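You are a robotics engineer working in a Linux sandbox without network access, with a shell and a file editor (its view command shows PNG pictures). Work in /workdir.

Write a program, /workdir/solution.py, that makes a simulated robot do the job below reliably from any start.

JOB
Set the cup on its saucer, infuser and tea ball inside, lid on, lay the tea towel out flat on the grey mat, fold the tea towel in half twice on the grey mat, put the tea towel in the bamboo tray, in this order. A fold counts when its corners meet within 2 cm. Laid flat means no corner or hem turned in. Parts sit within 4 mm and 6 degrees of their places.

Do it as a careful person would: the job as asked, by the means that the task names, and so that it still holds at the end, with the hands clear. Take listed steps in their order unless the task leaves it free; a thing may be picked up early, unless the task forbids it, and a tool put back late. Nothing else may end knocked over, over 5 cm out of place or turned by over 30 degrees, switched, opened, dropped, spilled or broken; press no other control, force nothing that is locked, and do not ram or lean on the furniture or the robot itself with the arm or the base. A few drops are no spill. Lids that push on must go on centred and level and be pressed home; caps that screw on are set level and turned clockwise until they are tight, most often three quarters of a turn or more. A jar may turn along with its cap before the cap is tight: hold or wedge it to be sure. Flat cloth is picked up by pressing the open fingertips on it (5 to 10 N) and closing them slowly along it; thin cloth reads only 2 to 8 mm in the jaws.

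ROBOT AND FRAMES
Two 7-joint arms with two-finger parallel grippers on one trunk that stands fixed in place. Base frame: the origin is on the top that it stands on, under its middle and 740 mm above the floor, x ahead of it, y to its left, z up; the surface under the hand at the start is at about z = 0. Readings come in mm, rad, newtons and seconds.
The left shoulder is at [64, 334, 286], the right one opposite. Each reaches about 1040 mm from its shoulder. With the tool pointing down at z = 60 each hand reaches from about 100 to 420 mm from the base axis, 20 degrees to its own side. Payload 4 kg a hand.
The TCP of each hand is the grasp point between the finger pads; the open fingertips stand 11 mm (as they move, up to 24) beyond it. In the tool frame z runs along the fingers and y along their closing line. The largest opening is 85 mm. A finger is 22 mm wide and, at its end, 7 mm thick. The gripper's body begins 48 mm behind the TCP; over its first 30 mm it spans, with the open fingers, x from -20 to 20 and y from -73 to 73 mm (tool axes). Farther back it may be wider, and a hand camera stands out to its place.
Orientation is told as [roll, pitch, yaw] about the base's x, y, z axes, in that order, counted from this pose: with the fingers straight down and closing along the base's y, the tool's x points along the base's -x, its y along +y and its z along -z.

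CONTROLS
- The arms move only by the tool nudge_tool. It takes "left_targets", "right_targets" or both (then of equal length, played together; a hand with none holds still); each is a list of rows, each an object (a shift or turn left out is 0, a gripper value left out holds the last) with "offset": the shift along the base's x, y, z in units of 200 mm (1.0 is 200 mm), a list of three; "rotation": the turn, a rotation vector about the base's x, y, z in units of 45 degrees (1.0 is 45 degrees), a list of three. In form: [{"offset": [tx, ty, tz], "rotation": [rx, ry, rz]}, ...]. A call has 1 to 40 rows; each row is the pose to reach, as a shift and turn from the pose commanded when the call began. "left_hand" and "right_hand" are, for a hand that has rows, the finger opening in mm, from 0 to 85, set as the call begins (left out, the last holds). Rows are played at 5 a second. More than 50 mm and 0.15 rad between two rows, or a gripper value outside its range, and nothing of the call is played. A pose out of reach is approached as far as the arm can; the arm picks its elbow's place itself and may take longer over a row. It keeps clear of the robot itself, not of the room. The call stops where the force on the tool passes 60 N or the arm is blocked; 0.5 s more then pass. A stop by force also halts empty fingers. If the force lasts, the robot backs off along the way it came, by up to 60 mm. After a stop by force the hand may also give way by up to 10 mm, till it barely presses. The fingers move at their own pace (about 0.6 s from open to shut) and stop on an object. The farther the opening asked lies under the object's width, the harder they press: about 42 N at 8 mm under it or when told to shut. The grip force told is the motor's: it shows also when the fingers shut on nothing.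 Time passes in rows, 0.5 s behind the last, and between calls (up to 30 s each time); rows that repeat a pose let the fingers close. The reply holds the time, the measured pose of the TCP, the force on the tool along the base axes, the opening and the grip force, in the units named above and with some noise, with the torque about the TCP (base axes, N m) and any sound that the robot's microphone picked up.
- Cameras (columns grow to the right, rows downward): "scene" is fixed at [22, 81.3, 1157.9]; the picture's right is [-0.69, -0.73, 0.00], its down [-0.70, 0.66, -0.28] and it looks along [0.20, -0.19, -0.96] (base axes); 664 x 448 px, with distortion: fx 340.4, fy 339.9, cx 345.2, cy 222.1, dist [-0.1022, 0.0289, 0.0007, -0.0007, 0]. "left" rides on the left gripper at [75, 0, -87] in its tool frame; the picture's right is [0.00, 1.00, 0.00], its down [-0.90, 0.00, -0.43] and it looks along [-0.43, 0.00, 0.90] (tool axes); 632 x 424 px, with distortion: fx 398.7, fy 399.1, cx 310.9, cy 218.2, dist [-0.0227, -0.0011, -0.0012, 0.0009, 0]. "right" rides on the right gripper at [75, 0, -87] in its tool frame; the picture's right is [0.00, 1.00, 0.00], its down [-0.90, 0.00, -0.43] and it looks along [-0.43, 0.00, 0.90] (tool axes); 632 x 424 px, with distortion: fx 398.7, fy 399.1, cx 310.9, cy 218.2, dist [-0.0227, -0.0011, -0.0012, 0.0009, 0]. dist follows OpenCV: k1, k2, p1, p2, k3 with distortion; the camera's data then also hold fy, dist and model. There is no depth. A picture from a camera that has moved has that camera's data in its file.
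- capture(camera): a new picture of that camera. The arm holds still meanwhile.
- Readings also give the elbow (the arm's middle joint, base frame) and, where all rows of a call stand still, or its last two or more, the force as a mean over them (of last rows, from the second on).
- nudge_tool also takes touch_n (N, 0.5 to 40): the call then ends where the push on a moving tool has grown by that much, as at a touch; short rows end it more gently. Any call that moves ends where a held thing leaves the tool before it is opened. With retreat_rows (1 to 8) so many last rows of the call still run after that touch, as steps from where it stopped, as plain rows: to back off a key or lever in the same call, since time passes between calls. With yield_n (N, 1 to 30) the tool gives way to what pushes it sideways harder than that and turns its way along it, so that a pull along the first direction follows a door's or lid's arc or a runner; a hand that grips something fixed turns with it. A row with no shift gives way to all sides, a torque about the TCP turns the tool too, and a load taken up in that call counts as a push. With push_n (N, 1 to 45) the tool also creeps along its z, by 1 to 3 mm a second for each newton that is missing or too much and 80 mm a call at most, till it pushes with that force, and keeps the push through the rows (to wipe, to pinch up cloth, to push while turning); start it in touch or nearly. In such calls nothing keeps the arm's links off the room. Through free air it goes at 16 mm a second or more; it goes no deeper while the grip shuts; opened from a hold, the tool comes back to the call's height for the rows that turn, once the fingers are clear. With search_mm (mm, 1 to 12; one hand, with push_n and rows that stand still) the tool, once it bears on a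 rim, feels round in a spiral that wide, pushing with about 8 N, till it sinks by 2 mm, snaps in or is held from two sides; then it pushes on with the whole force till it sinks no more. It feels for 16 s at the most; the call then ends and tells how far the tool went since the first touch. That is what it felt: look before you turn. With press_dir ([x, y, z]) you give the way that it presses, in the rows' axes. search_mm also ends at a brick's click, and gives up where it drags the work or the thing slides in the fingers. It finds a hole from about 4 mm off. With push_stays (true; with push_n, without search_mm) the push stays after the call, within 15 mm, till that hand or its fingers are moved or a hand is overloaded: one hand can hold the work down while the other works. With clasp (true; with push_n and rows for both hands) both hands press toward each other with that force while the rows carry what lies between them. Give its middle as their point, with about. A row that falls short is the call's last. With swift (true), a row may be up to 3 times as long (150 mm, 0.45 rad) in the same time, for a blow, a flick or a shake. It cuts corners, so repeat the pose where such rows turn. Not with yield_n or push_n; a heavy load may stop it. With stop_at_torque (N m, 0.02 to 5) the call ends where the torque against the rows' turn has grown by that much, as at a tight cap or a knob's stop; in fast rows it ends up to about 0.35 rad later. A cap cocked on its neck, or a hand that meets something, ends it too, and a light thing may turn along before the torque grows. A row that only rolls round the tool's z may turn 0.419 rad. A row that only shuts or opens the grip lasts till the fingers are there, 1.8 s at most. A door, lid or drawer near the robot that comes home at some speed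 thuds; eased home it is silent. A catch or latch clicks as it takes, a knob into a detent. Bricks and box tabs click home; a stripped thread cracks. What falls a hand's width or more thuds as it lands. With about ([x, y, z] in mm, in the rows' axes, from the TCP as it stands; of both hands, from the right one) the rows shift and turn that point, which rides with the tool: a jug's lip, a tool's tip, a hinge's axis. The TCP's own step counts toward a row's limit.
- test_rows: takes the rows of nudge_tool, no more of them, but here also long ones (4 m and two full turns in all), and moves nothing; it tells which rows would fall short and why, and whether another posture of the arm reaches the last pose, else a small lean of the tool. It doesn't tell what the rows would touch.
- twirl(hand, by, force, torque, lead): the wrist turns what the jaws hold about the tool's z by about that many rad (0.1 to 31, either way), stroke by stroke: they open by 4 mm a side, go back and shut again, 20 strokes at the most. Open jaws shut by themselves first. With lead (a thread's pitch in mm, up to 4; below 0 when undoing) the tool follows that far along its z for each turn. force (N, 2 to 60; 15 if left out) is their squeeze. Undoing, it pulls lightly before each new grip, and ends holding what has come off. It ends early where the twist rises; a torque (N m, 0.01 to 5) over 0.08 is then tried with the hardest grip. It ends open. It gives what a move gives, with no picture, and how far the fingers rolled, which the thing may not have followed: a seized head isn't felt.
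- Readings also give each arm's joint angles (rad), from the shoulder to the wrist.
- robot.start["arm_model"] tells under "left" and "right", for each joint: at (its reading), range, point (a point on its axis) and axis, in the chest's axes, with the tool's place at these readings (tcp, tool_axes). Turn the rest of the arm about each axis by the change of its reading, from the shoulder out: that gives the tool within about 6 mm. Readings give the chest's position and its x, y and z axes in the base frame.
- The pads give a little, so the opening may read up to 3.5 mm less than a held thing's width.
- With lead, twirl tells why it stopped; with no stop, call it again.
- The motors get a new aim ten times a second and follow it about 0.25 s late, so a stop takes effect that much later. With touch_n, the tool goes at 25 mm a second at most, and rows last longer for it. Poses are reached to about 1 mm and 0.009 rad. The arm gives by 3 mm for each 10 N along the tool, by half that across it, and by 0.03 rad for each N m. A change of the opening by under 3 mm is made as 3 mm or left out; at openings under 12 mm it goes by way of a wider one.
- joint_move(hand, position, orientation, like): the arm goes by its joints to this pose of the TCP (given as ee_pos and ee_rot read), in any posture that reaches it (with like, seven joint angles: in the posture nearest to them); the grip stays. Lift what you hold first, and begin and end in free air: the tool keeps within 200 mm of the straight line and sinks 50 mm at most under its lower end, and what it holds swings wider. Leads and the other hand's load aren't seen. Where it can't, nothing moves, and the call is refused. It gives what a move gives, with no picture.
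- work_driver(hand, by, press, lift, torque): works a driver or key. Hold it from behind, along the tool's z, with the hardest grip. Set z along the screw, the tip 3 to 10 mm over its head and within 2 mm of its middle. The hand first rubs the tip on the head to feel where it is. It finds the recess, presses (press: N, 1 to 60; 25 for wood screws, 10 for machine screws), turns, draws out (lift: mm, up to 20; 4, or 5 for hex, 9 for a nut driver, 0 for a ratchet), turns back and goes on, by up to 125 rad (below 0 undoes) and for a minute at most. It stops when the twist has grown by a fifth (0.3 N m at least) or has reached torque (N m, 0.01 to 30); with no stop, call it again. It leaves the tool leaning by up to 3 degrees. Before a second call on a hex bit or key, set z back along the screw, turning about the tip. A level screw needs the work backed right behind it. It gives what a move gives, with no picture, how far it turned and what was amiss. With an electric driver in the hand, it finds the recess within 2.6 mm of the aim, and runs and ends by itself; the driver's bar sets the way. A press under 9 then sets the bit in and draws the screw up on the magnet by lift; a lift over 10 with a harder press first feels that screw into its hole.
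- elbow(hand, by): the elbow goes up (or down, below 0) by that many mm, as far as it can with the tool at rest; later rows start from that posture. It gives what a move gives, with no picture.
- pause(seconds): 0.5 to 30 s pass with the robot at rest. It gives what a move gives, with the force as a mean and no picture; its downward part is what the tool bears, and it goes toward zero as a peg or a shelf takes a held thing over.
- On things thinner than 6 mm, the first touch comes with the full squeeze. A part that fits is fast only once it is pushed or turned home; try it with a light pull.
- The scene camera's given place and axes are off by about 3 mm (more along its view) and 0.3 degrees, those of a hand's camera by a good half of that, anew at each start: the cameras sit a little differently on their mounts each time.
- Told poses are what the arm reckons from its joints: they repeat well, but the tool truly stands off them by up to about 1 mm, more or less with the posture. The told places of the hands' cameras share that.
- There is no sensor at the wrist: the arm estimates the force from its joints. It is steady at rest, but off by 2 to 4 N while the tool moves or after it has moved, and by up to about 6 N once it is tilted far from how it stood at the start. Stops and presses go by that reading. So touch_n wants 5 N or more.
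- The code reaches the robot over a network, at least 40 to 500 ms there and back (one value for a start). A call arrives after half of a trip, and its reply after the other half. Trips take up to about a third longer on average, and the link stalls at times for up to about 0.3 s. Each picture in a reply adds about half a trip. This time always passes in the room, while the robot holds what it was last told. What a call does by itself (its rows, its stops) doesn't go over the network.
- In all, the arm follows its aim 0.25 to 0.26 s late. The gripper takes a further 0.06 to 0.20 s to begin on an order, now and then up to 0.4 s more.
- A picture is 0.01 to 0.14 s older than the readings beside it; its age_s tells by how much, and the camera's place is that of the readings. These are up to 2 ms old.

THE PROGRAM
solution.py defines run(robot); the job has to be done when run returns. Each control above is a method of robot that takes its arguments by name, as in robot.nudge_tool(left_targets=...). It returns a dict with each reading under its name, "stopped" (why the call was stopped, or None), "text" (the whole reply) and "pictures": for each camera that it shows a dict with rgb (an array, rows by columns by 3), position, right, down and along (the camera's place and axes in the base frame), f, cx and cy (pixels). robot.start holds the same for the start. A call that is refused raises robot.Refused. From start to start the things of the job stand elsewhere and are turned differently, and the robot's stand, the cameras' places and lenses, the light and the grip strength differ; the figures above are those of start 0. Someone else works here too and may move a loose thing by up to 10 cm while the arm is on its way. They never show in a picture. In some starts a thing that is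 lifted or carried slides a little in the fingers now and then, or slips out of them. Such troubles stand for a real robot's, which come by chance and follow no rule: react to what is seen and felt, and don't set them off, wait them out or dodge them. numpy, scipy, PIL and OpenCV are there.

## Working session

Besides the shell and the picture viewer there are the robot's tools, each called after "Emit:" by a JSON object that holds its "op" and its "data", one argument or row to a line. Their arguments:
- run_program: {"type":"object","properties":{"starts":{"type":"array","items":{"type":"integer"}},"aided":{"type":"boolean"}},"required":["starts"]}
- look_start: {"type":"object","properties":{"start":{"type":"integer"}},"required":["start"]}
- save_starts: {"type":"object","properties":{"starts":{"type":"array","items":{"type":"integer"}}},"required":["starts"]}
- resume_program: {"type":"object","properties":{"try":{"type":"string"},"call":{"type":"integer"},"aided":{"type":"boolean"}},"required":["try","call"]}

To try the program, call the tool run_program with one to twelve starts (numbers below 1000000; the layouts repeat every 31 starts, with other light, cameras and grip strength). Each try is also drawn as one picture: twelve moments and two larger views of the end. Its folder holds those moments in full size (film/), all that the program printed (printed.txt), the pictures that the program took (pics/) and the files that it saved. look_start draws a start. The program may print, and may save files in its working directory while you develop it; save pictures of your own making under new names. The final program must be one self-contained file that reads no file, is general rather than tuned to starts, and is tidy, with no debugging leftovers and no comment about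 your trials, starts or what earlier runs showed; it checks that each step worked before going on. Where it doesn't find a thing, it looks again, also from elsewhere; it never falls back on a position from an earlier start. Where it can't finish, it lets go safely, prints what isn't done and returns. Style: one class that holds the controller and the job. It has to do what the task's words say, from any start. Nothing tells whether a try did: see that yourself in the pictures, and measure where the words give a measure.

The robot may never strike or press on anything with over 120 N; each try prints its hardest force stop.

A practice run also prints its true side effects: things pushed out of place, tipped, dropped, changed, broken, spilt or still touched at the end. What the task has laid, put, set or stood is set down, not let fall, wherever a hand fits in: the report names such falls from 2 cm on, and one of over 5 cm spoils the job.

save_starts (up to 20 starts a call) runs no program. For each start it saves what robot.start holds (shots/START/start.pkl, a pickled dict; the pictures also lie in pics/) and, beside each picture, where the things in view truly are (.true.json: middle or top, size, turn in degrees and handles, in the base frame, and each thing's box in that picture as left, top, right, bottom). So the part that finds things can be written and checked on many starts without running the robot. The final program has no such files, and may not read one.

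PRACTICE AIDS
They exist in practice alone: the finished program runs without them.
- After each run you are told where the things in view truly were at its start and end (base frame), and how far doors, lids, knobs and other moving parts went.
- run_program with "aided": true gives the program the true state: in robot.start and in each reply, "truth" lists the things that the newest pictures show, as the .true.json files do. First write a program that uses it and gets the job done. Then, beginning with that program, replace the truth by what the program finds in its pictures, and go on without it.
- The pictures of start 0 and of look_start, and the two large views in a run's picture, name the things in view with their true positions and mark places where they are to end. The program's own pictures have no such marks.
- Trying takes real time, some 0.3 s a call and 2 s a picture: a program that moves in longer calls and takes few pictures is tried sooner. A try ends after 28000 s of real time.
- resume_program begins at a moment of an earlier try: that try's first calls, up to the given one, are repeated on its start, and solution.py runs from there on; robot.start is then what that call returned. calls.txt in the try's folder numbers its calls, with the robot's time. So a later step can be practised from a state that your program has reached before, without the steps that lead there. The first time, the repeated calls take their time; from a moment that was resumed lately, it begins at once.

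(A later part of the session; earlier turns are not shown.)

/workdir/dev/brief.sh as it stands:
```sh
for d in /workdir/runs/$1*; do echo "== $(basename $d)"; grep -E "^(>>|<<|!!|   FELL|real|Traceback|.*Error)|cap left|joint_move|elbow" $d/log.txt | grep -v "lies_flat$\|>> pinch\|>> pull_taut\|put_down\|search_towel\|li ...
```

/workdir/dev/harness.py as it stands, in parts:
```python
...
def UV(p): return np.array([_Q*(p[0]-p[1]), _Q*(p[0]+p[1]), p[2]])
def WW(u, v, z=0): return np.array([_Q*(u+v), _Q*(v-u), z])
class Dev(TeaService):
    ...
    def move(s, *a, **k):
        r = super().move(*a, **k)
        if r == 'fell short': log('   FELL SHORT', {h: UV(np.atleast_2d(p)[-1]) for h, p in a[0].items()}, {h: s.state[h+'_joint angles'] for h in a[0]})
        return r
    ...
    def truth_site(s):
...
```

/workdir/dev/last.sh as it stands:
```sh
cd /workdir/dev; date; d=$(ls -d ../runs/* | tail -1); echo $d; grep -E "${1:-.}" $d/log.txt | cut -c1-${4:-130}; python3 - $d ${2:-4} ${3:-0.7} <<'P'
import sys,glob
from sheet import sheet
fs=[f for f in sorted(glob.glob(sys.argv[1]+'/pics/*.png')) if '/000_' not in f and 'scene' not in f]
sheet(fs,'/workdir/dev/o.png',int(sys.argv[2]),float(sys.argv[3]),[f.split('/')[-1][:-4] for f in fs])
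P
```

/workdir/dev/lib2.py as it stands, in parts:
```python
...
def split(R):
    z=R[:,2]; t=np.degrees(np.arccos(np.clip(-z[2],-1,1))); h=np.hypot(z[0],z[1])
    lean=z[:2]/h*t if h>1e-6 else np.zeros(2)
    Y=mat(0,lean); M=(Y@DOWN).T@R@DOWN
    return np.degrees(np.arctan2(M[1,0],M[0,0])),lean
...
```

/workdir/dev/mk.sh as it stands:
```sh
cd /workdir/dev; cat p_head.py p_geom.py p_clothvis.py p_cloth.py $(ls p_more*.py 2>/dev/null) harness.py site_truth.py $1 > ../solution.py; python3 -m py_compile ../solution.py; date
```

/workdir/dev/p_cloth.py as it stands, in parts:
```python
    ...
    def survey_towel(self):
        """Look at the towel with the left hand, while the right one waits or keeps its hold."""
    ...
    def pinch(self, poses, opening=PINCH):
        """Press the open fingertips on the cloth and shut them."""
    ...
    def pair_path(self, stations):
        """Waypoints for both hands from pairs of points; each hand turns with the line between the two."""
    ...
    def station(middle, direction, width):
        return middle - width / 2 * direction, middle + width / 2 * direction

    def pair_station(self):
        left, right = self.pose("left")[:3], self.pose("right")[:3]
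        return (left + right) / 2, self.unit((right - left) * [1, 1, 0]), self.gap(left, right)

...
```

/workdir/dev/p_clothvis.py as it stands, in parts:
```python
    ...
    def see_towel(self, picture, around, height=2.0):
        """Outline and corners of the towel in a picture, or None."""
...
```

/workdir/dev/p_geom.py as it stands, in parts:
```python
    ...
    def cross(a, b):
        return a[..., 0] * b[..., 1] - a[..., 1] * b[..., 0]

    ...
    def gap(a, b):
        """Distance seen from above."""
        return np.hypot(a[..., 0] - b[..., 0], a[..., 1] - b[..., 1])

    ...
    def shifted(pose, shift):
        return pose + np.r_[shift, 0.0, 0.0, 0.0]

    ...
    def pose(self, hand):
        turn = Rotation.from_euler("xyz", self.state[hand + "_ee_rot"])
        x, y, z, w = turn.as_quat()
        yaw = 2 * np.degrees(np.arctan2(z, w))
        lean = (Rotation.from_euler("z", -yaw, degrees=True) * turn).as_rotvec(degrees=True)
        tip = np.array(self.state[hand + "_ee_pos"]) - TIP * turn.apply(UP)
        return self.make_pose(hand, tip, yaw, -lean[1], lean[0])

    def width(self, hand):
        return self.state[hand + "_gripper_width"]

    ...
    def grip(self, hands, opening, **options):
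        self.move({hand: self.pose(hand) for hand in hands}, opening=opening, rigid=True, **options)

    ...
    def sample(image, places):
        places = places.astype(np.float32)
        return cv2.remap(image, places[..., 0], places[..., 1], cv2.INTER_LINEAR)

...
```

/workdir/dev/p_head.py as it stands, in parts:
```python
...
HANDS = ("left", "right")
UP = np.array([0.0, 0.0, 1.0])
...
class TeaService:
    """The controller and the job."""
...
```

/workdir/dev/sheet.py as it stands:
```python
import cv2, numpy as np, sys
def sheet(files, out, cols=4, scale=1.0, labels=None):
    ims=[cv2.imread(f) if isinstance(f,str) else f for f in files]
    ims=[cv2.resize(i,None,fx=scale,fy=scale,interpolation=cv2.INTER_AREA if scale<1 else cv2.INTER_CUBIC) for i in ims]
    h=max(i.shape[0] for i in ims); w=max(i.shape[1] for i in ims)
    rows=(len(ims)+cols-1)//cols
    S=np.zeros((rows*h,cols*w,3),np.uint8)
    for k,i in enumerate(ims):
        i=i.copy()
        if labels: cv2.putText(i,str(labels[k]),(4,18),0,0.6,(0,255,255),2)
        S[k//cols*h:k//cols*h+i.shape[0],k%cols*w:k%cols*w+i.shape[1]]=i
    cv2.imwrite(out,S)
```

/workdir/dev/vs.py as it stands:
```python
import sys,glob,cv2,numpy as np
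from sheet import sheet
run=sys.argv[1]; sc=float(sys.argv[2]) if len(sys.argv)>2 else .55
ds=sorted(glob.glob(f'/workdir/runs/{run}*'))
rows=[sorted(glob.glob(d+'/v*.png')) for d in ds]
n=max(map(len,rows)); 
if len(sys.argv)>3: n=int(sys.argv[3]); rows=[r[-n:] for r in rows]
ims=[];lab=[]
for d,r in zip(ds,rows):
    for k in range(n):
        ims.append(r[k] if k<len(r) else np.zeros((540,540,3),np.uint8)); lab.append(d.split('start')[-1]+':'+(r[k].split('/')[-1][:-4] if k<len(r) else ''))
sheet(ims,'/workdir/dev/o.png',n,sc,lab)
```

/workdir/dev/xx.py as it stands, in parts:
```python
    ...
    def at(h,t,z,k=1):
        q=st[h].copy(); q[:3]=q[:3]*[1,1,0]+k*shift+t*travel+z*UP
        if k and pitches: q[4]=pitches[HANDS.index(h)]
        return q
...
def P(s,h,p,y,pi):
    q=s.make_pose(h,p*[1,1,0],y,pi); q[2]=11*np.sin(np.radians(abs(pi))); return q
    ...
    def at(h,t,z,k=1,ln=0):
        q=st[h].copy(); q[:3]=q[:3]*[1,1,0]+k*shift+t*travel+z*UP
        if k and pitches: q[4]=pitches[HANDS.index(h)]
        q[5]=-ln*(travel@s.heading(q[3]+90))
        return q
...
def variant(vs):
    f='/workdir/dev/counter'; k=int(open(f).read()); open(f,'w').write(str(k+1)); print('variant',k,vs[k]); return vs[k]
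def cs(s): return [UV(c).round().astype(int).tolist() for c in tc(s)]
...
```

Emit:
{"op": "resume_program", "data": {
  "try": "051_start1",
  "call": 91,
  "aided": true
}}

```text
start 1: the program ran to its end; ended at 251 s after 18 calls; force stops 0; side effects: none; picture: runs/052_start1/film.png
truly, at the start (base frame, mm): wooden saucer middle [117.0, -133.0, 8.0], turned -60.0 degrees; tall tea cup middle [160.0, 39.0, 39.0], turned 42.0 degrees; tea infuser middle [99.0, 108.0, 29.0], turned 42.0 degrees; tea ball middle [170.0, 171.0, 16.0], turned 42.0 degrees; tea cup lid middle [231.0, 103.0, 19.0], turned 42.0 degrees; tea towel middle [531.0, -667.0, 18.0], its own corners [[549.0, -780.0, 1.0], [497.0, -696.0, 3.0], [507.0, -511.0, 1.0], [498.0, -713.0, 6.0]], 20% lying open; grey mat top [300.0, -223.0, 0.0], turned 135.0 degrees; towel basket top [629.0, -344.0, 4.0], turned 134.0 degrees; bamboo tray middle [629.0, -344.0, 14.0], turned 134.0 degrees
truly, at the end (base frame, mm): wooden saucer middle [117.0, -133.0, 8.0], turned -60.0 degrees; tall tea cup middle [160.0, 39.0, 39.0], turned 42.0 degrees; tea infuser middle [99.0, 108.0, 29.0], turned 42.0 degrees; tea ball middle [170.0, 171.0, 16.0], turned 42.0 degrees; tea cup lid middle [231.0, 103.0, 19.0], turned 42.0 degrees; tea towel middle [637.0, -334.0, 8.0], its own corners [[531.0, -338.0, 32.0], [534.0, -356.0, 18.0], [531.0, -353.0, 8.0], [531.0, -344.0, 5.0]], 26% lying open; grey mat top [300.0, -223.0, 0.0], turned 135.0 degrees; towel basket top [629.0, -344.0, 4.0], turned 134.0 degrees; bamboo tray middle [629.0, -344.0, 14.0], turned 134.0 degrees; black tray middle [164.0, 103.0, 7.0], turned 132.0 degrees
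variant 0 (40, 10, 0)
spine 410 291 [688.  201.5   0. ]
4.5 [[343, 121, 16], [357, 118, 7], [363, 120, 3], [351, 132, 1]]
None 4.5 [[610, -29, 53], [634, -30, 41], [626, -23, 41], [624, 1, 44]]
None [[610, 32, 13], [626, 35, 8], [624, 38, 4], [618, 48, 1]]
None [[614, 136, 32], [629, 126, 18], [625, 126, 8], [619, 132, 5]]
[[614, 136, 32], [629, 126, 18], [625, 126, 8], [619, 132, 5]] 32.0
```

```bash
cd /workdir/dev; bash last.sh "." 3 0.8 170
```

```text
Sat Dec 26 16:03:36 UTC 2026
../runs/052_start1
site [388.9 117.4   0. ] -45 11.2
#1 cap right [[344, 112, 15], [358, 109, 6], [363, 109, 2], [352, 122, 1]] 0.26 23.0
   seen 1 whole True area 0.251 [([333, 284], 0.51), ([340, 106], 0.89)]
#2 t=225.7  R[409.  281.9  19.4] tw106 [0. 0.] w40.0 F[ 1  1 -1] E[398.  76. 588.]
#3 t=227.8  R[410.  282.4   1.6] tw106 [-0.  0.] w40.3 F[1 1 1] E[400.  85. 578.] stopped in row 6 (right hand): the force
#4 t=229.9  R[409.3 283.1   3.3] tw106 [-0. -1.] w4.5 F[1 0 8] E[400.  83. 581.]
#5 cap scene [[343, 121, 16], [357, 118, 7], [363, 120, 3], [351, 132, 1]] 0.25 28.0
#6 t=235.8  R[688.6 -19.7 210.7] tw157 [0. 1.] w4.5 F[-1  0 -1] E[ 431. -142.  674.]
#7 cap scene [[610, -29, 53], [634, -30, 41], [626, -23, 41], [624, 1, 44]] 0.07 223.0
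#8 cap right [[610, -33, 53], [634, -32, 42], [626, -26, 41], [624, -1, 44]] 0.07 223.0
#9 t=239.7  R[688.4 141.  124.5] tw141 [-0. -0.] w4.5 F[ 1  0 -1] E[488. -44. 618.]
#10 cap scene [[610, 32, 13], [626, 35, 8], [624, 38, 4], [618, 48, 1]] 0.17 137.0
#11 t=243.4  R[687.1 287.2  14.2] tw131 [-0. -0.] w4.5 F[0 0 0] E[522.  70. 505.]
#12 cap scene [[614, 136, 32], [629, 126, 18], [625, 126, 8], [619, 132, 5]] 0.25 32.0
#13 t=245.3  R[687.  286.7  14.3] tw131 [0. 0.] w26.4 F[0 0 0] E[523.  71. 503.]
#14 t=246.6  R[687.7 286.8  84.9] tw131 [0. 0.] w26.4 F[ 2 -1  0] E[510.  57. 533.]
#15 t=247.8  L[148.6 327.3 300.4] tw180 [-0.  0.] w20.3 F[-1 -2 -1]
#16 t=249.5  R[699.2 200.9 199.8] tw137 [-10.  -0.] w85.1 F[-1  0 -1] E[444. -21. 632.]
#17 cap right [[614, 136, 32], [629, 126, 18], [625, 126, 8], [619, 132, 5]] 0.26 32.0
#18 cap scene [[614, 136, 32], [629, 126, 18], [625, 126, 8], [619, 132, 5]] 0.26 32.0
real 202
```

View /workdir/dev/o.png

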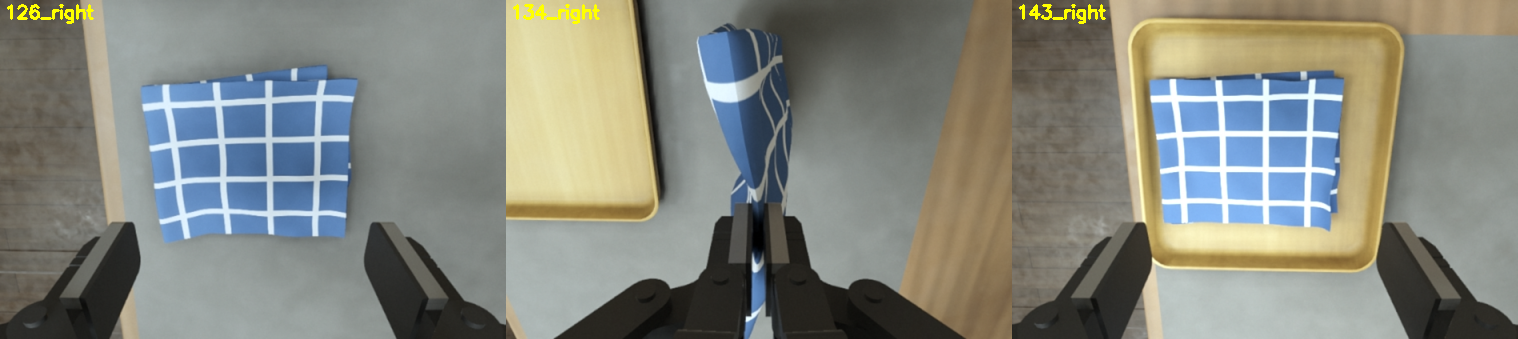

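```bash
cd /workdir/dev; bash brief.sh 009; python3 vs.py 009 0.36; python3 -c "
import cv2; print(cv2.imread('o.png').shape)"
```

```text
== 009_start1
drag_by_corner|#12:0.32 31.0|pull_taut 428.86|lay_by_diagonal 428.86|#22:0.53 31.0|pull_taut 321.16|lay_by_hem 360.0 321.16|#33:0.84 33.0|pull_taut 277.46|lay_by_hem 300.0 277.46|#45:0.95 17.0|pull_taut 274.80|lay_by_hem 300.0 274.80|#57:0.91 16.0|Traceback (most recent call last):|real 566|
== 009_start10
drag_by_corner|#12:0.45 27.0|pull_taut 435.58|lay_by_diagonal 435.58|#22:0.53 27.0|pull_taut 319.83|lay_by_hem 360.0 319.83|#33:0.76 27.0|drag_by_corner|#41:0.51 22.0|pull_taut 431.49|lay_by_diagonal 431.49|#51:0.47 33.0|pull_taut 416.49|lay_by_diagonal 416.49|#61:0.49 43.0|pull_taut 316.75|lay_by_hem 360.0 316.75|#72:0.92 27.0|drag_by_corner|#80:0.43 45.0|pull_taut 438.73|lay_by_diagonal 438.73|#90:0.54 37.0|pull_taut 237.07|lay_by_hem 300.0 237.07|#100:0.79 25.0|Traceback (most recent call last):|real 995|
== 009_start24
drag_by_corner|#12:0.43 36.0|pull_taut 378.22|lay_by_diagonal 378.22|#22:0.55 29.0|pull_taut 323.81|lay_by_hem 360.0 323.81|#33:0.53 32.0|drag_by_corner|#41:0.59 39.0|pull_taut 423.98|lay_by_diagonal 423.98|#51:0.49 50.0|pull_taut 406.28|lay_by_diagonal 406.28|#61:0.5 51.0|pull_taut 404.38|lay_by_diagonal 404.38|#74:0.5 45.0|drag_by_corner|#82:0.43 35.0|pull_taut 396.55|lay_by_diagonal 396.55|#92:0.48 32.0|pull_taut 386.60|lay_by_diagonal 386.60|#102:0.49 36.0|pull_taut 380.38|lay_by_diagonal 380.38|#115:joint_move|#116:0.49 38.0|Traceback (most recent call last):|real 1409|
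== 009_start30
drag_by_corner|#12:0.43 37.0|pull_taut 440.12|lay_by_diagonal 440.12|#22:0.5 33.0|pull_taut 406.16|lay_by_diagonal 406.16|#32:0.51 33.0|pull_taut 311.70|lay_by_hem 360.0 311.70|#43:0.51 22.0|drag_by_corner|#51:0.46 39.0|!! trouble the towel is not in the fingers|#62:0.48 39.0|drag_by_corner|#70:0.46 22.0|pull_taut 442.74|lay_by_diagonal 442.74|#80:0.51 35.0|pull_taut 333.96|lay_by_hem 360.0 333.96|#91:0.47 25.0|Traceback (most recent call last):|real 1001|
== 009_start4
drag_by_corner|#12:0.32 55.0|pull_taut 397.66|lay_by_diagonal 397.66|#22:0.59 33.0|pull_taut 395.17|lay_by_diagonal 395.17|#32:0.62 33.0|pull_taut 399.31|lay_by_diagonal 399.31|#45:0.59 26.0|drag_by_corner|#53:0.43 26.0|pull_taut 429.22|lay_by_diagonal 429.22|#63:0.49 23.0|pull_taut 428.98|lay_by_diagonal 428.98|#73:0.48 30.0|pull_taut 447.94|lay_by_diagonal 447.94|#86:0.5 24.0|drag_by_corner|#94:0.45 50.0|pull_taut 379.08|lay_by_diagonal 379.08|#104:0.48 46.0|pull_taut 394.46|lay_by_diagonal 394.46|#114:0.47 43.0|pull_taut 392.79|lay_by_diagonal 392.79|#127:0.48 44.0|Traceback (most recent call last):|real 1414|
== 009_start5
drag_by_corner|#12:0.43 36.0|pull_taut 321.27|lay_by_hem 360.0 321.27|#23:0.74 41.0|drag_by_corner|#31:0.49 27.0|pull_taut 424.64|lay_by_diagonal 424.64|#41:0.53 38.0|pull_taut 410.83|lay_by_diagonal 410.83|#51:0.52 37.0|pull_taut 419.84|lay_by_diagonal 419.84|#64:0.51 26.0|drag_by_corner|#72:0.3 37.0|pull_taut 305.30|lay_by_hem 360.0 305.30|#83:0.4 31.0|Traceback (most recent call last):|real 839|
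== 009_start6
drag_by_corner|#12:0.36 40.0|pull_taut 394.47|lay_by_diagonal 394.47|#22:0.57 27.0|pull_taut 369.55|lay_by_hem 360.0 369.55|#33:0.45 28.0|drag_by_corner|#41:0.34 47.0|pull_taut 383.56|lay_by_diagonal 383.56|#51:0.56 30.0|pull_taut 351.85|lay_by_hem 360.0 351.85|#62:joint_move|#63:0.48 29.0|drag_by_corner|#71:0.4 31.0|pull_taut 450.55|lay_by_diagonal 450.55|#81:0.54 22.0|pull_taut 319.46|lay_by_hem 360.0 319.46|#92:0.85 25.0|Traceback (most recent call last):|real 1027|
== 009_start7
drag_by_corner|#12:0.36 34.0|pull_taut 466.34|lay_by_diagonal 466.34|#22:0.51 34.0|pull_taut 246.10|lay_by_hem 300.0 246.10|   FELL SHORT {'left': array([347.5,  91.8, 437.9]), 'right'|#32:0.65 29.0|   FELL SHORT {'left': array([126.3, 327.4, 300. ]), 'right'|   FELL SHORT {'right': array([324.2,  56.6, 369.8])} {'righ|drag_by_corner|   FELL SHORT {'left': array([126.3, 327.4, 300. ])} {'left'|!! trouble fell short|   FELL SHORT {'left': array([347.5,  91.8, 437.9]), 'right'|#39:joint_move|#40:0.65 29.0|   FELL SHORT {'left': array([126.3, 327.4, 300. ]), 'right'|   FELL SHORT {'right': array([332.9,  48.9, 369.8])} {'righ|drag_by_corner|   FELL SHORT {'left': array([126.3, 327.4, 300. ])} {'left'|!! trouble fell short|   FELL SHORT {'left': array([347.5,  91.8, 437.9]), 'right'|#47:joint_move|#48:0.65 29.0|   FELL SHORT {'left': array([126.3, 327.4, 300. ]), 'right'|   FELL SHORT {'right': array([336.3,  51.9, 369.8])} {'righ|Traceback (most recent call last):|real 381|
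(1552, 2716, 3)
```

View /workdir/dev/o.png

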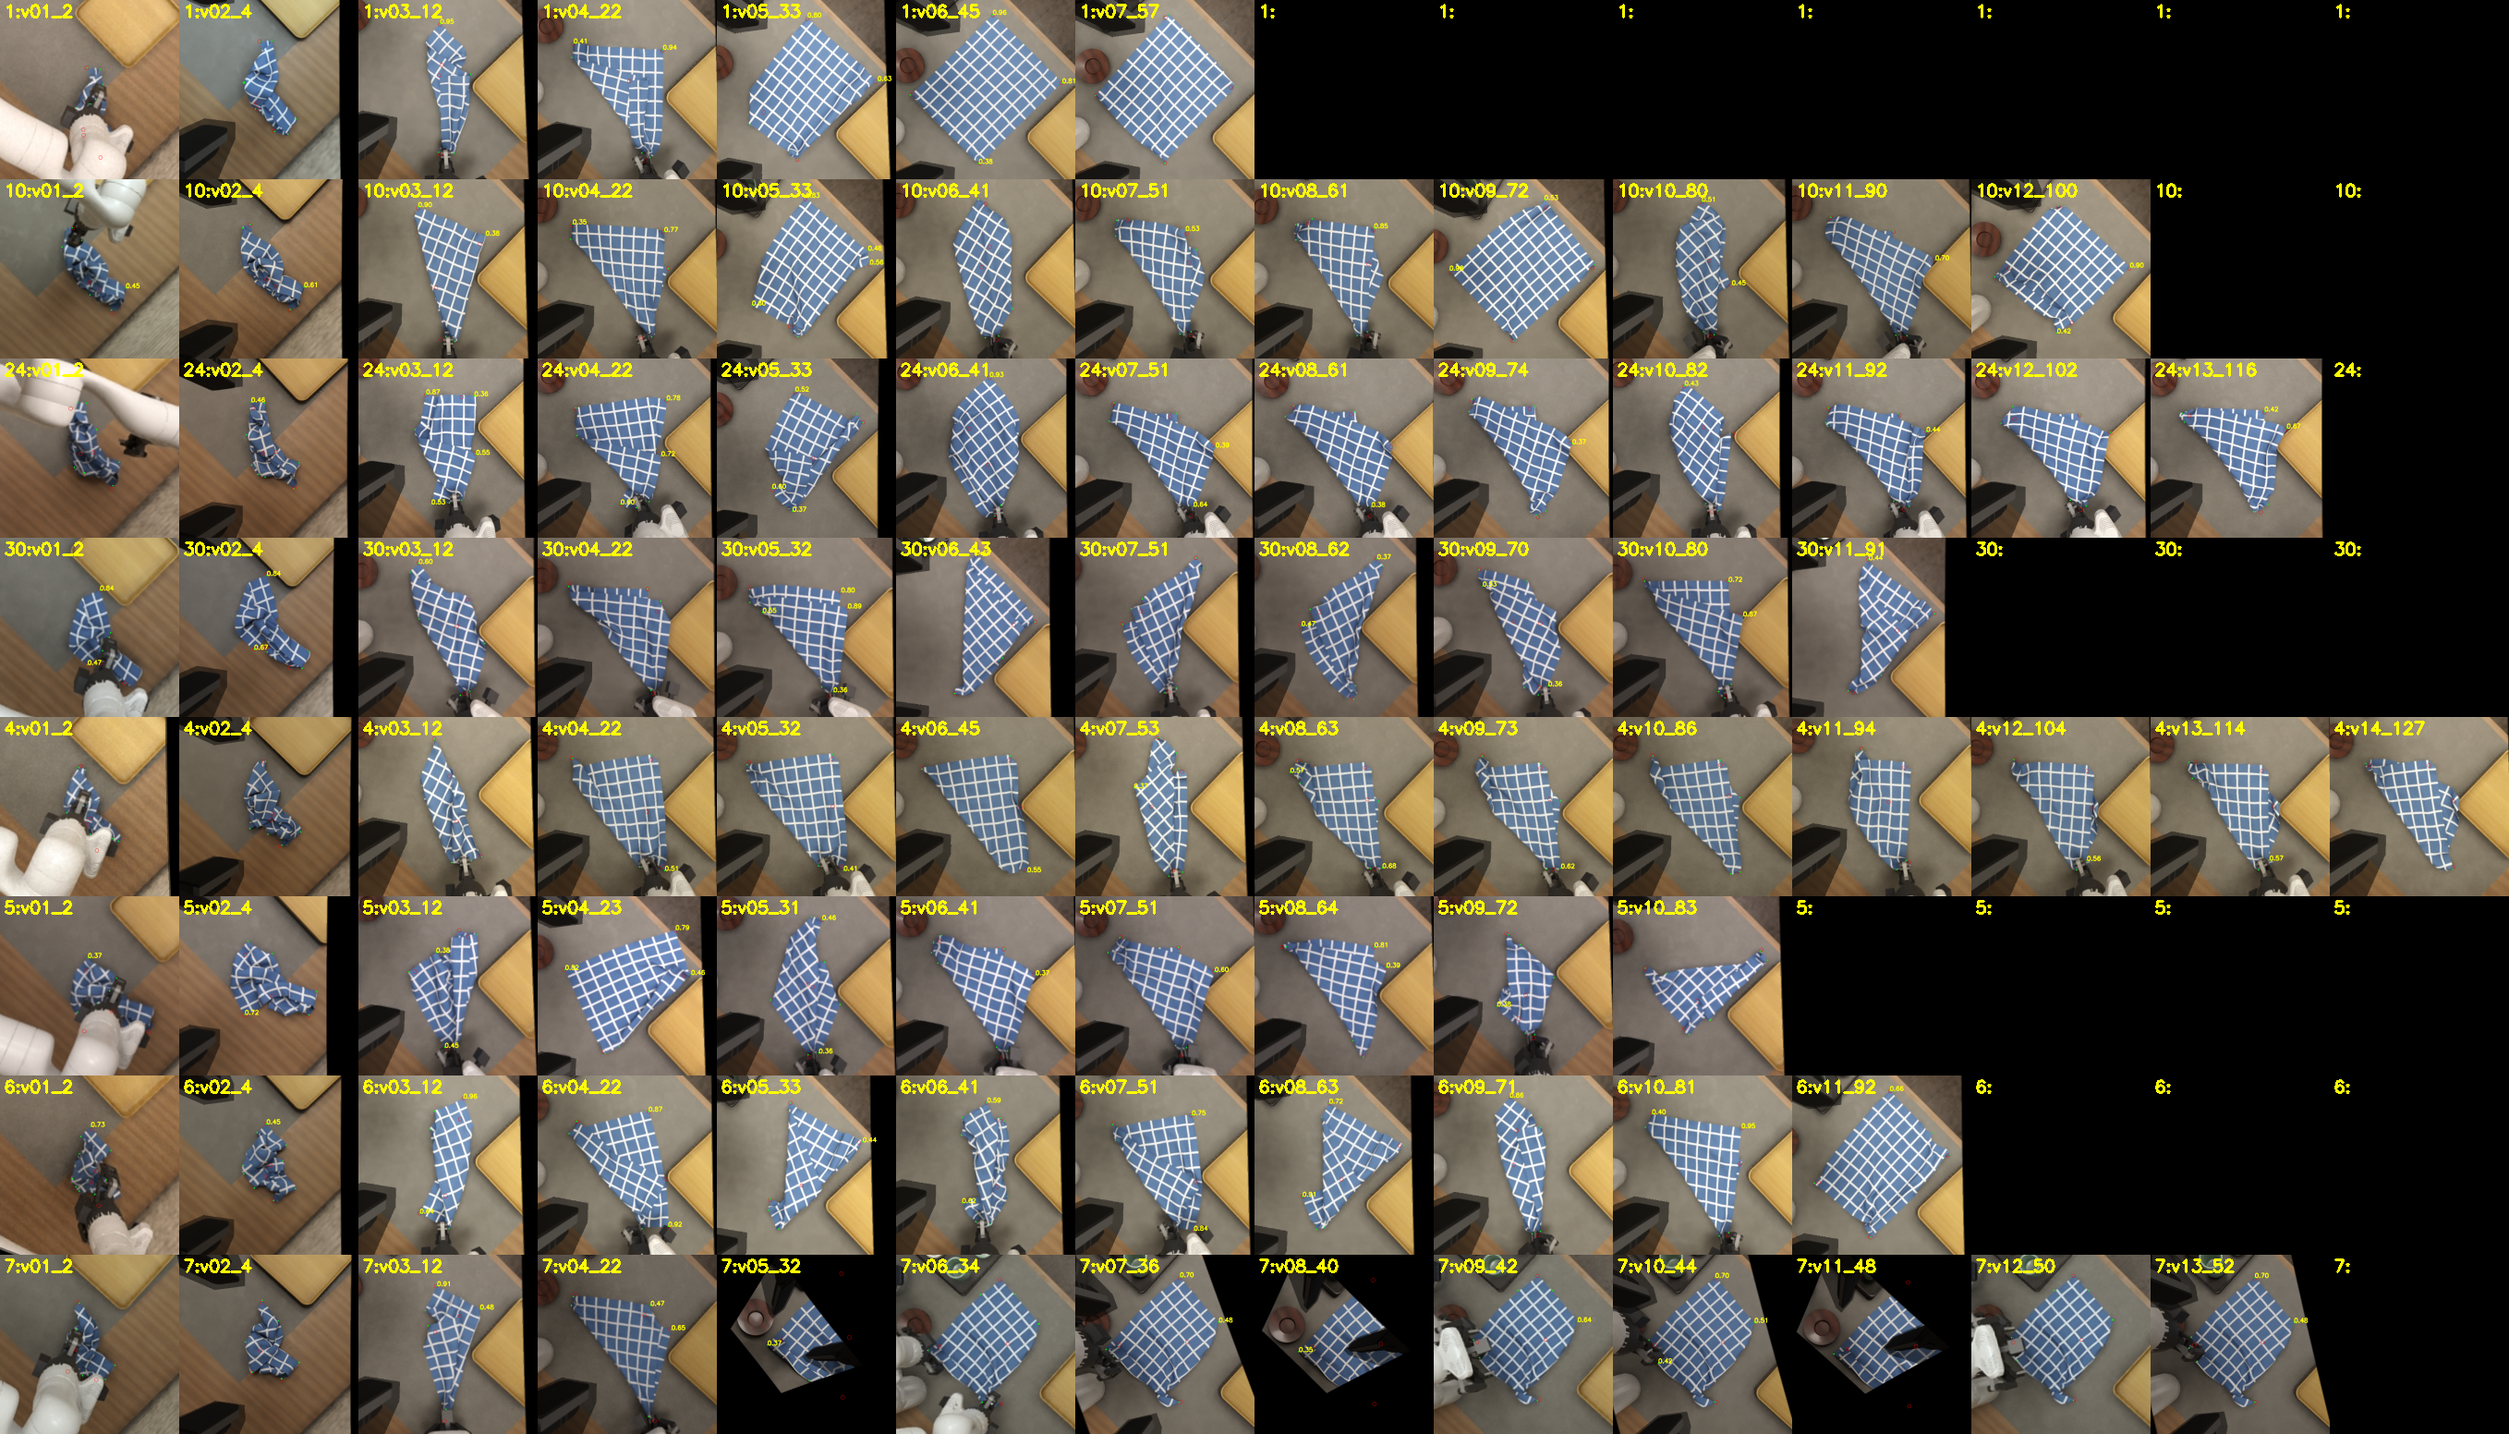

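```bash
cd /workdir/dev; python3 - <<'P'
from sheet import sheet
import glob
fs=['start1/v05_33','start1/v06_45','start1/v07_57','start10/v05_33','start10/v09_72','start10/v12_100','start6/v11_92','start5/v04_23','start6/v05_33','start30/v06_43','start24/v05_33','start4/v06_45']
sheet([f'/workdir/runs/009_{f}.png' for f in fs],'o.png',4,0.85,fs)
P
```

```text
(no output)
```

View /workdir/dev/o.png

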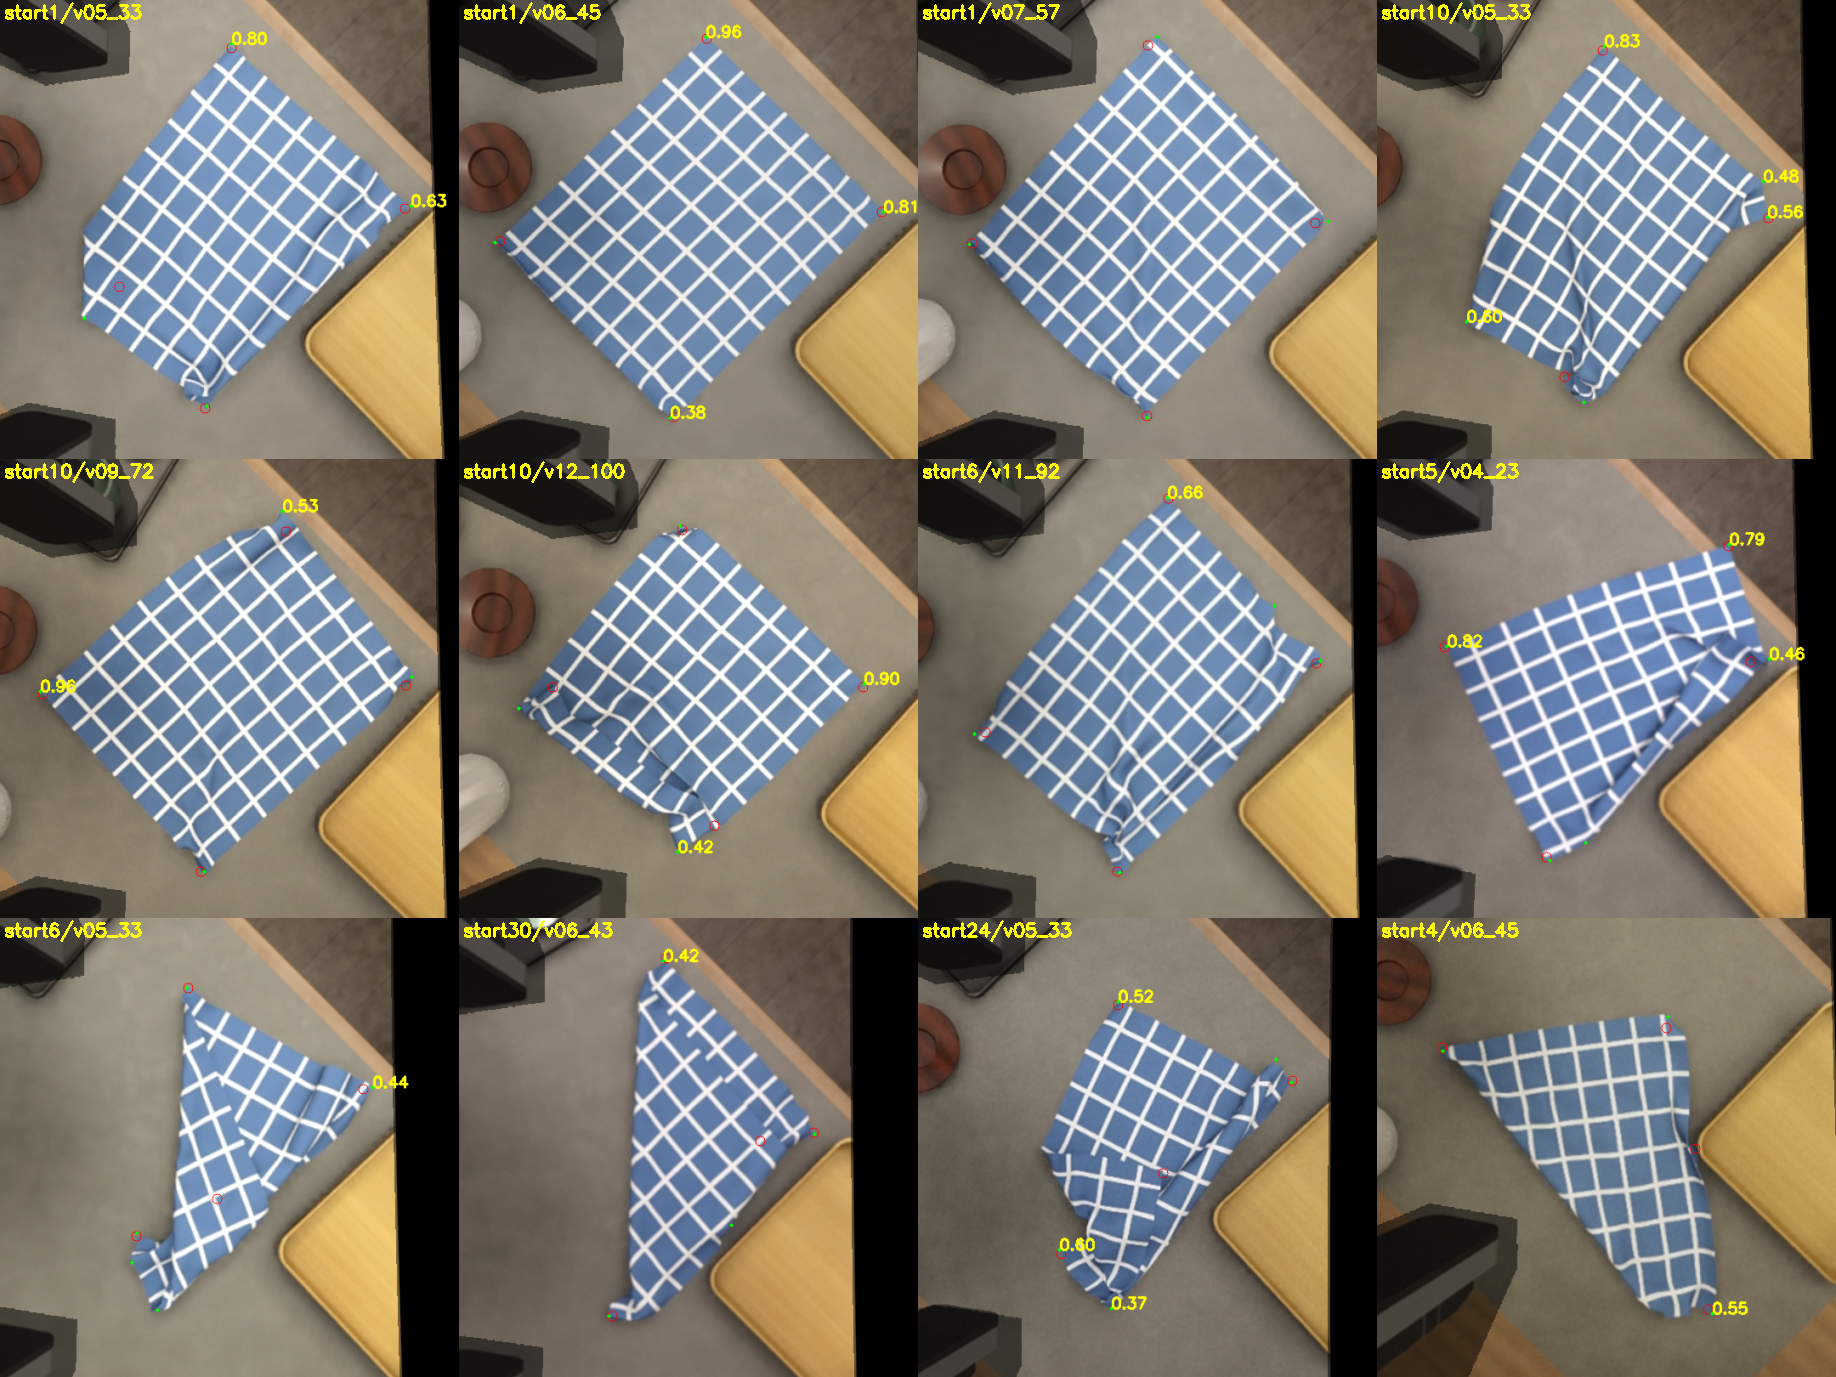

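```bash
cd /workdir/dev; cat > t_tips.py <<'E'
import pickle,glob,numpy as np,cv2,sys,importlib.util
exec(open('p_head.py').read()+open('p_geom.py').read()+open('p_clothvis.py').read())
s=TeaService.__new__(TeaService)
def hemness(t):
    o=t['outline']; n=len(o)
    sm=np.mean([np.roll(o,k,0) for k in range(-4,5)],0)
    tan=np.roll(sm,-12,0)-np.roll(sm,12,0); tan/=np.linalg.norm(tan,axis=1)[:,None]
    inn=np.cross(UP,tan)
    d=np.arange(3,40.)
    w=1-s.sample(t['blue'],sm[:,None]-t['origin']+d[None,:,None]*inn[:,None])
    return w,d
rows=[]
for f in sorted(glob.glob('/workdir/runs/00[89]_*/v*.pkl')):
    D=pickle.load(open(f,'rb'))
    if D['picture']['rgb'].shape[1]!=632: continue
    t=s.see_towel(D['picture'],D['around'])
    if not t: continue
    o=t['outline']; n=len(o); w,d=hemness(t)
    for tip in t['tips']:
        i=tip['index']; dist=s.gap(D['cs'],tip['point']); k=dist.argmin()
        ang=[]
        for m in (10,20,40,80):
            a,b=o[(i+m)%n]-o[i],o[(i-m)%n]-o[i]; ang.append(np.degrees(np.arctan2(s.cross(a,b),a@b))%360)
        hs=[]
        for way in (1,-1):
            best=[]
            for lo,hi in ((8,50),(35,110)):
                p=np.median(w[(i+way*np.arange(lo,hi))%n],0)
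                best.append(max(p[(d>c-3)&(d<c+2)].mean()-p[d<c-7].max() for c in np.arange(20,31)))
            hs.append(best)
        hs=np.array(hs)
        a,b=np.meshgrid(np.arange(3,17.),np.arange(3,17.))
        plain=s.sample(t['blue'],(tip['point']-t['origin']+a[...,None]*tip['sides'][0]+b[...,None]*tip['sides'][1])).mean()
        rows.append([dist[k],tip['score'],*ang,hs[:,0].max(),hs[:,0].min(),hs[:,1].max(),hs[:,1].min(),plain,s.gap(tip['point'],t['centre']),t['area']/108000])
R=np.array(rows); np.save('tips.npy',R)
y=R[:,0]<18; print(len(R),y.mean())
names='score a10 a20 a40 a80 hnmax hnmin hfmax hfmin plain dist area'.split()
for k,nm in enumerate(names):
    x=R[:,k+1]; q=np.quantile(x,[0,.2,.4,.6,.8,.9,1]); print(nm,' '.join(f'{q[j]:.2f}:{y[(x>=q[j])&(x<=q[j+1])].mean():.2f}' for j in range(6)))
E
python3 t_tips.py
```

```text
638 0.47648902821316613
score 0.00:0.36 0.00:0.36 0.04:0.44 0.23:0.43 0.45:0.64 0.70:0.97
a10 32.13:0.68 99.80:0.65 111.27:0.52 121.27:0.35 135.27:0.23 146.67:0.14
a20 2.75:0.61 87.81:0.71 97.13:0.62 108.80:0.30 121.88:0.11 129.03:0.17
a40 22.78:0.63 88.73:0.70 99.46:0.55 112.18:0.33 132.21:0.25 145.24:0.09
a80 34.13:0.65 73.98:0.46 91.06:0.66 103.59:0.31 131.11:0.30 149.83:0.30
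hnmax -0.92:0.27 0.44:0.44 0.77:0.58 0.88:0.54 0.97:0.48 0.99:0.62
hnmin -1.00:0.30 -0.31:0.33 0.03:0.48 0.36:0.49 0.76:0.80 0.90:0.77
hfmax -0.78:0.38 0.55:0.37 0.80:0.62 0.88:0.48 0.97:0.53 0.99:0.52
hfmin -1.00:0.33 -0.15:0.43 0.13:0.41 0.45:0.46 0.76:0.77 0.87:0.75
plain 0.20:0.38 0.67:0.41 0.83:0.44 0.97:0.41 1.00:0.75 1.00:0.75
dist 42.40:0.24 116.49:0.49 147.71:0.49 179.59:0.42 204.34:0.69 214.33:0.80
area 0.17:0.33 0.24:0.42 0.39:0.42 0.45:0.57 0.50:0.61 0.59:0.68
```

```bash
cd /workdir/dev; python3 - <<'P'
import numpy as np
from scipy.optimize import minimize
R=np.load('tips.npy'); y=(R[:,0]<20)*1.
nm='d score a10 a20 a40 a80 hnmax hnmin hfmax hfmin plain dist area'.split(); F={n:R[:,k] for k,n in enumerate(nm)}
F['sure']=np.maximum(F['score']-.45,0); F['blunt']=np.maximum(F['a20']-92,0); F['bl40']=np.maximum(F['a40']-92,0); F['bl10']=np.maximum(F['a10']-105,0)
def fit(ns):
    X=np.c_[np.ones(len(y)),np.array([F[n] for n in ns]).T]; sd=X.std(0); sd[0]=1
    f=lambda w:(np.logaddexp(0,X/sd@w)-y*(X/sd@w)).mean()
    r=minimize(f,np.zeros(X.shape[1])); z=X/sd@r.x
    print(ns,'loss %.3f'%r.fun,'acc %.2f'%((z>0)==y).mean(),(r.x/sd).round(3))
fit(['sure']);fit(['sure','blunt']);fit(['sure','blunt','dist']);fit(['sure','blunt','dist','hnmin']);fit(['sure','blunt','dist','hnmin','hfmax','hnmax','hfmin']);fit(['sure','blunt','dist','hnmin','bl40','bl10','plain'])
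P
```

```text
['sure'] loss 0.616 acc 0.64 [-0.35   9.409]
['sure', 'blunt'] loss 0.551 acc 0.71 [ 0.491  8.061 -0.057]
['sure', 'blunt', 'dist'] loss 0.537 acc 0.74 [-1.034  7.893 -0.052  0.009]
['sure', 'blunt', 'dist', 'hnmin'] loss 0.534 acc 0.74 [-1.022  7.017 -0.052  0.009  0.33 ]
['sure', 'blunt', 'dist', 'hnmin', 'hfmax', 'hnmax', 'hfmin'] loss 0.529 acc 0.75 [-0.961  6.864 -0.053  0.009  0.095 -0.541  0.496  0.408]
['sure', 'blunt', 'dist', 'hnmin', 'bl40', 'bl10', 'plain'] loss 0.527 acc 0.74 [-0.982  6.81  -0.025  0.008  0.296 -0.012 -0.022  0.426]
```

```bash
cd /workdir/dev; tail -25 ../runs/011_start1/log.txt | cut -c1-150; tail -3 ../runs/011_start1/calls.txt; cat > x3.py <<'E'
def look(s):
    t=s.survey_towel(); x=s.things['tea towel']; print([UV(c).round().astype(int).tolist() for c in x['own_corners']],x['lies_open'],x['top_z'],'area %.3f'%(t['area']/108000),[round(float(p['score']),2) for p in t['tips']]); return t
def experiment(s):
    s.truth_site(); U,V=s.across,s.along
    W,ins,mode=variant([(36,15,0),(30,11,1)])
    t=look(s); c=sorted(sorted([UV(p['point']) for p in t['tips']],key=lambda p:-p[1])[:2],key=lambda p:p[0])
    poses={'left':P(s,'left',WW(c[0][0]+14,c[0][1]-ins),135,0),'right':P(s,'right',WW(c[1][0]-14,c[1][1]-ins),135,0)}
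    s.pinch(poses,W); w=s.pair_station()[2]; print(w,s.width('left'),s.width('right'))
    S=UV(s.site); e=128-180+16
    st=lambda v,z:s.station(WW(S[0],v,z),U,w-2)
    print(s.move(s.pair_path([st(300,200),st(340,365),st(410,365),st(410,325)]),hold=1),cs(s))
    print(s.move(s.pair_path([st(280,290),st(e+45,35),st(e,4)]),step=35),cs(s))
    s.grip(HANDS,W); s.holding=set()
    if mode==1: s.move({h:s.shifted(s.pose(h),-50*V) for h in HANDS},step=12)
    s.move({h:s.shifted(s.pose(h),50*UP) for h in HANDS}); print(cs(s))
    if mode==0:
        p={h:s.pose(h) for h in HANDS}; at=lambda t,z:{h:np.r_[p[h][:3]*[1,1,0]+t*V+z*UP,p[h][3],0,0] for h in HANDS}
        path=lambda *st:{h:[x[h] for x in st] for h in HANDS}
        s.move(path(at(40,40),at(40,3)),opening=0); s.move(path(at(-35,3),at(-30,45)),step=15)
    look(s)
E
echo 0 > counter; cat xlib.py x3.py > xx.py; bash mk.sh xx.py
```

```text
#9 cap left [[244, -74, 13], [537, -74, 5], [538, 278, 4], [248, 276, 1]] 0.98 14.0
   seen 1 whole True area 0.956 [([539, 279], 0.82), ([246, 277], 0.96), ([241, -78], 0.77), ([535, -76], 0.85)]
#10 cap scene [[244, -74, 13], [537, -74, 5], [538, 278, 4], [248, 276, 1]] 0.98 14.0
#11 t=150.4  L[259.3 -57.9   7. ] tw217 [-0. -0.] w35.5 F[-1  0  0] R[523.4 -57.3   7.4] tw151 [0. 0.] w35.5 F[0 0 0] E[468. -96. 648.]
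#12 t=152.1  L[258.7 -57.6   0.9] tw217 [-0. -0.] w36.0 F[-1  0  2] stopped in row 4 (left hand): the force 
#13 t=153.7  L[260.1 -60.1   5.4] tw217 [-1.  0.] w1.9 F[ 0 -1 10]
#14 t=155.4  R[524.1 -56.8   0.6] tw151 [ 0. -0.] w35.5 F[0 0 2] E[476. -93. 643.] stopped in row 4 (right hand): the force
#15 t=161.4  R[524.2 -55.    1.5] tw152 [-0. -0.] w6.7 F[1 1 8] E[475. -95. 643.]
#16 cap scene [[247, -61, 10], [536, -58, 1], [544, 267, 4], [252, 268, 1]] 0.95 16.0
#17 t=166.7  L[266.3 210.4  44.8] tw188 [-1.  0.] w1.6 F[ 0 -1  1] R[528.8 208.8  41.4] tw123 [-0.  0.] w2.9 F[ 1 -1 -1] E[421.  33. 612.]
#18 cap left [[255, 211, 49], [537, 203, 35], [544, 268, 4], [252, 267, 1]] 0.52 55.0
#19 cap right [[255, 211, 49], [536, 202, 35], [544, 268, 4], [252, 267, 1]] 0.52 55.0
#20 t=169.5  L[266.3 247.7   8.5] tw184 [-1.  0.] w1.6 F[ 0 -1  2] R[530.5 247.6   8.1] tw120 [-0. -0.] w2.9 F[-1 -1  0] E[431.  67. 580.]
#21 cap left [[254, 248, 12], [539, 240, 4], [544, 284, 4], [253, 266, 1]] 0.51 20.0
#22 cap right [[254, 248, 12], [539, 240, 4], [544, 284, 4], [253, 266, 1]] 0.51 20.0
#23 t=172.0  L[266.4 248.3   7.6] tw183 [-0.  0.] w38.1 F[ 0 -1  1] R[530.6 247.4   8.3] tw120 [-0. -1.] w37.6 F[ 0 -1  0] E[431.  66. 581.]
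#24 cap left [[254, 260, 3], [537, 254, 21], [544, 284, 4], [253, 266, 1]] 0.51 21.0
#25 cap right [[254, 260, 3], [537, 254, 21], [544, 284, 4], [253, 266, 1]] 0.51 21.0
#26 t=174.5  L[266.3 248.9  78.6] tw183 [-1.  0.] w38.1 F[0 1 0] R[531.  247.2  78.4] tw120 [-0. -1.] w37.6 F[1 1 0] E[412.  34. 614.]
#27 cap left [[254, 260, 3], [537, 254, 21], [544, 284, 4], [253, 266, 1]] 0.51 21.0
#28 cap right [[254, 260, 3], [537, 254, 21], [544, 284, 4], [253, 266, 1]] 0.51 21.0
#29 t=179.2  L[348.8  98.4 433.7] tw243 [-23.   7.] w85.1 F[ 1 -1  0] R[719.  -31.  298.8] tw180 [0. 0.] w85.1 F[1 0 0] E[ 428. -138.  674.]
#30 cap left [[254, 260, 3], [537, 254, 21], [544, 284, 4], [253, 266, 1]] 0.51 21.0
   seen 2 whole True area 0.484 [([545, 286], 0.49), ([251, 267], 0.55)]
real 184
73 175.3 s capture
74 179.2 s nudge_tool
75 179.6 s capture
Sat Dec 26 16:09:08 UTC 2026
```

Emit:
{"op": "resume_program", "data": {
  "try": "011_start1",
  "call": 55,
  "aided": true
}}

```text
start 1: the program ran to its end; ended at 193 s after 26 calls; force stops 0; side effects: none; picture: runs/053_start1/film.png
truly, at the start (base frame, mm): wooden saucer middle [117.0, -133.0, 8.0], turned -60.0 degrees; tall tea cup middle [160.0, 39.0, 39.0], turned 42.0 degrees; tea infuser middle [99.0, 108.0, 29.0], turned 42.0 degrees; tea ball middle [170.0, 171.0, 16.0], turned 42.0 degrees; tea cup lid middle [231.0, 103.0, 19.0], turned 42.0 degrees; tea towel middle [531.0, -667.0, 18.0], its own corners [[549.0, -780.0, 1.0], [497.0, -696.0, 3.0], [507.0, -511.0, 1.0], [498.0, -713.0, 6.0]], 20% lying open; grey mat top [300.0, -223.0, 0.0], turned 135.0 degrees; towel basket top [629.0, -344.0, 4.0], turned 134.0 degrees; bamboo tray middle [629.0, -344.0, 14.0], turned 134.0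 degrees
truly, at the end (base frame, mm): wooden saucer middle [117.0, -133.0, 8.0], turned -60.0 degrees; tall tea cup middle [160.0, 39.0, 39.0], turned 42.0 degrees; tea infuser middle [99.0, 108.0, 29.0], turned 42.0 degrees; tea ball middle [170.0, 171.0, 16.0], turned 42.0 degrees; tea cup lid middle [231.0, 103.0, 19.0], turned 42.0 degrees; tea towel middle [349.0, -201.0, 2.0], its own corners [[371.0, 31.0, 1.0], [576.0, -182.0, 4.0], [328.0, -432.0, 4.0], [125.0, -219.0, 12.0]], 99% lying open; grey mat top [300.0, -223.0, 0.0], turned 135.0 degrees; towel basket top [629.0, -344.0, 4.0], turned 134.0 degrees; black tray middle [164.0, 103.0, 7.0], turned 132.0 degrees; yellow t-shirt middle [-137.0, 87.0, 32.0], its own corners (two of the hem, then the upper outer ends) [[-76.0, 35.0, 1.0], [-134.0, 80.0, 1.0], [-101.0, 191.0, 1.0], [-152.0, -6.0, 1.0]], the middle of its top edge [-179.0, 163.0, 5.0], 20% lying open
variant 0 (36, 15, 0)
[[244, -74, 13], [537, -74, 5], [538, 278, 4], [248, 276, 1]] 0.98 14.0 area 0.957 [0.82, 0.96, 0.77, 0.83]
264.5652958873247 2.4 2.4
None [[229, 392, 0], [523, 378, -6], [537, 410, 320], [246, 410, 324]]
None [[233, 288, 1], [529, 291, 4], [540, -35, 6], [247, -36, 4]]
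[[233, 288, 1], [530, 291, 4], [537, -61, 11], [246, -58, 16]]
[[240, 284, 1], [536, 279, 4], [537, -74, 4], [243, -66, 12]] 0.99 12.0 area 0.973 [0.82, 0.89, 0.91, 0.94]
```

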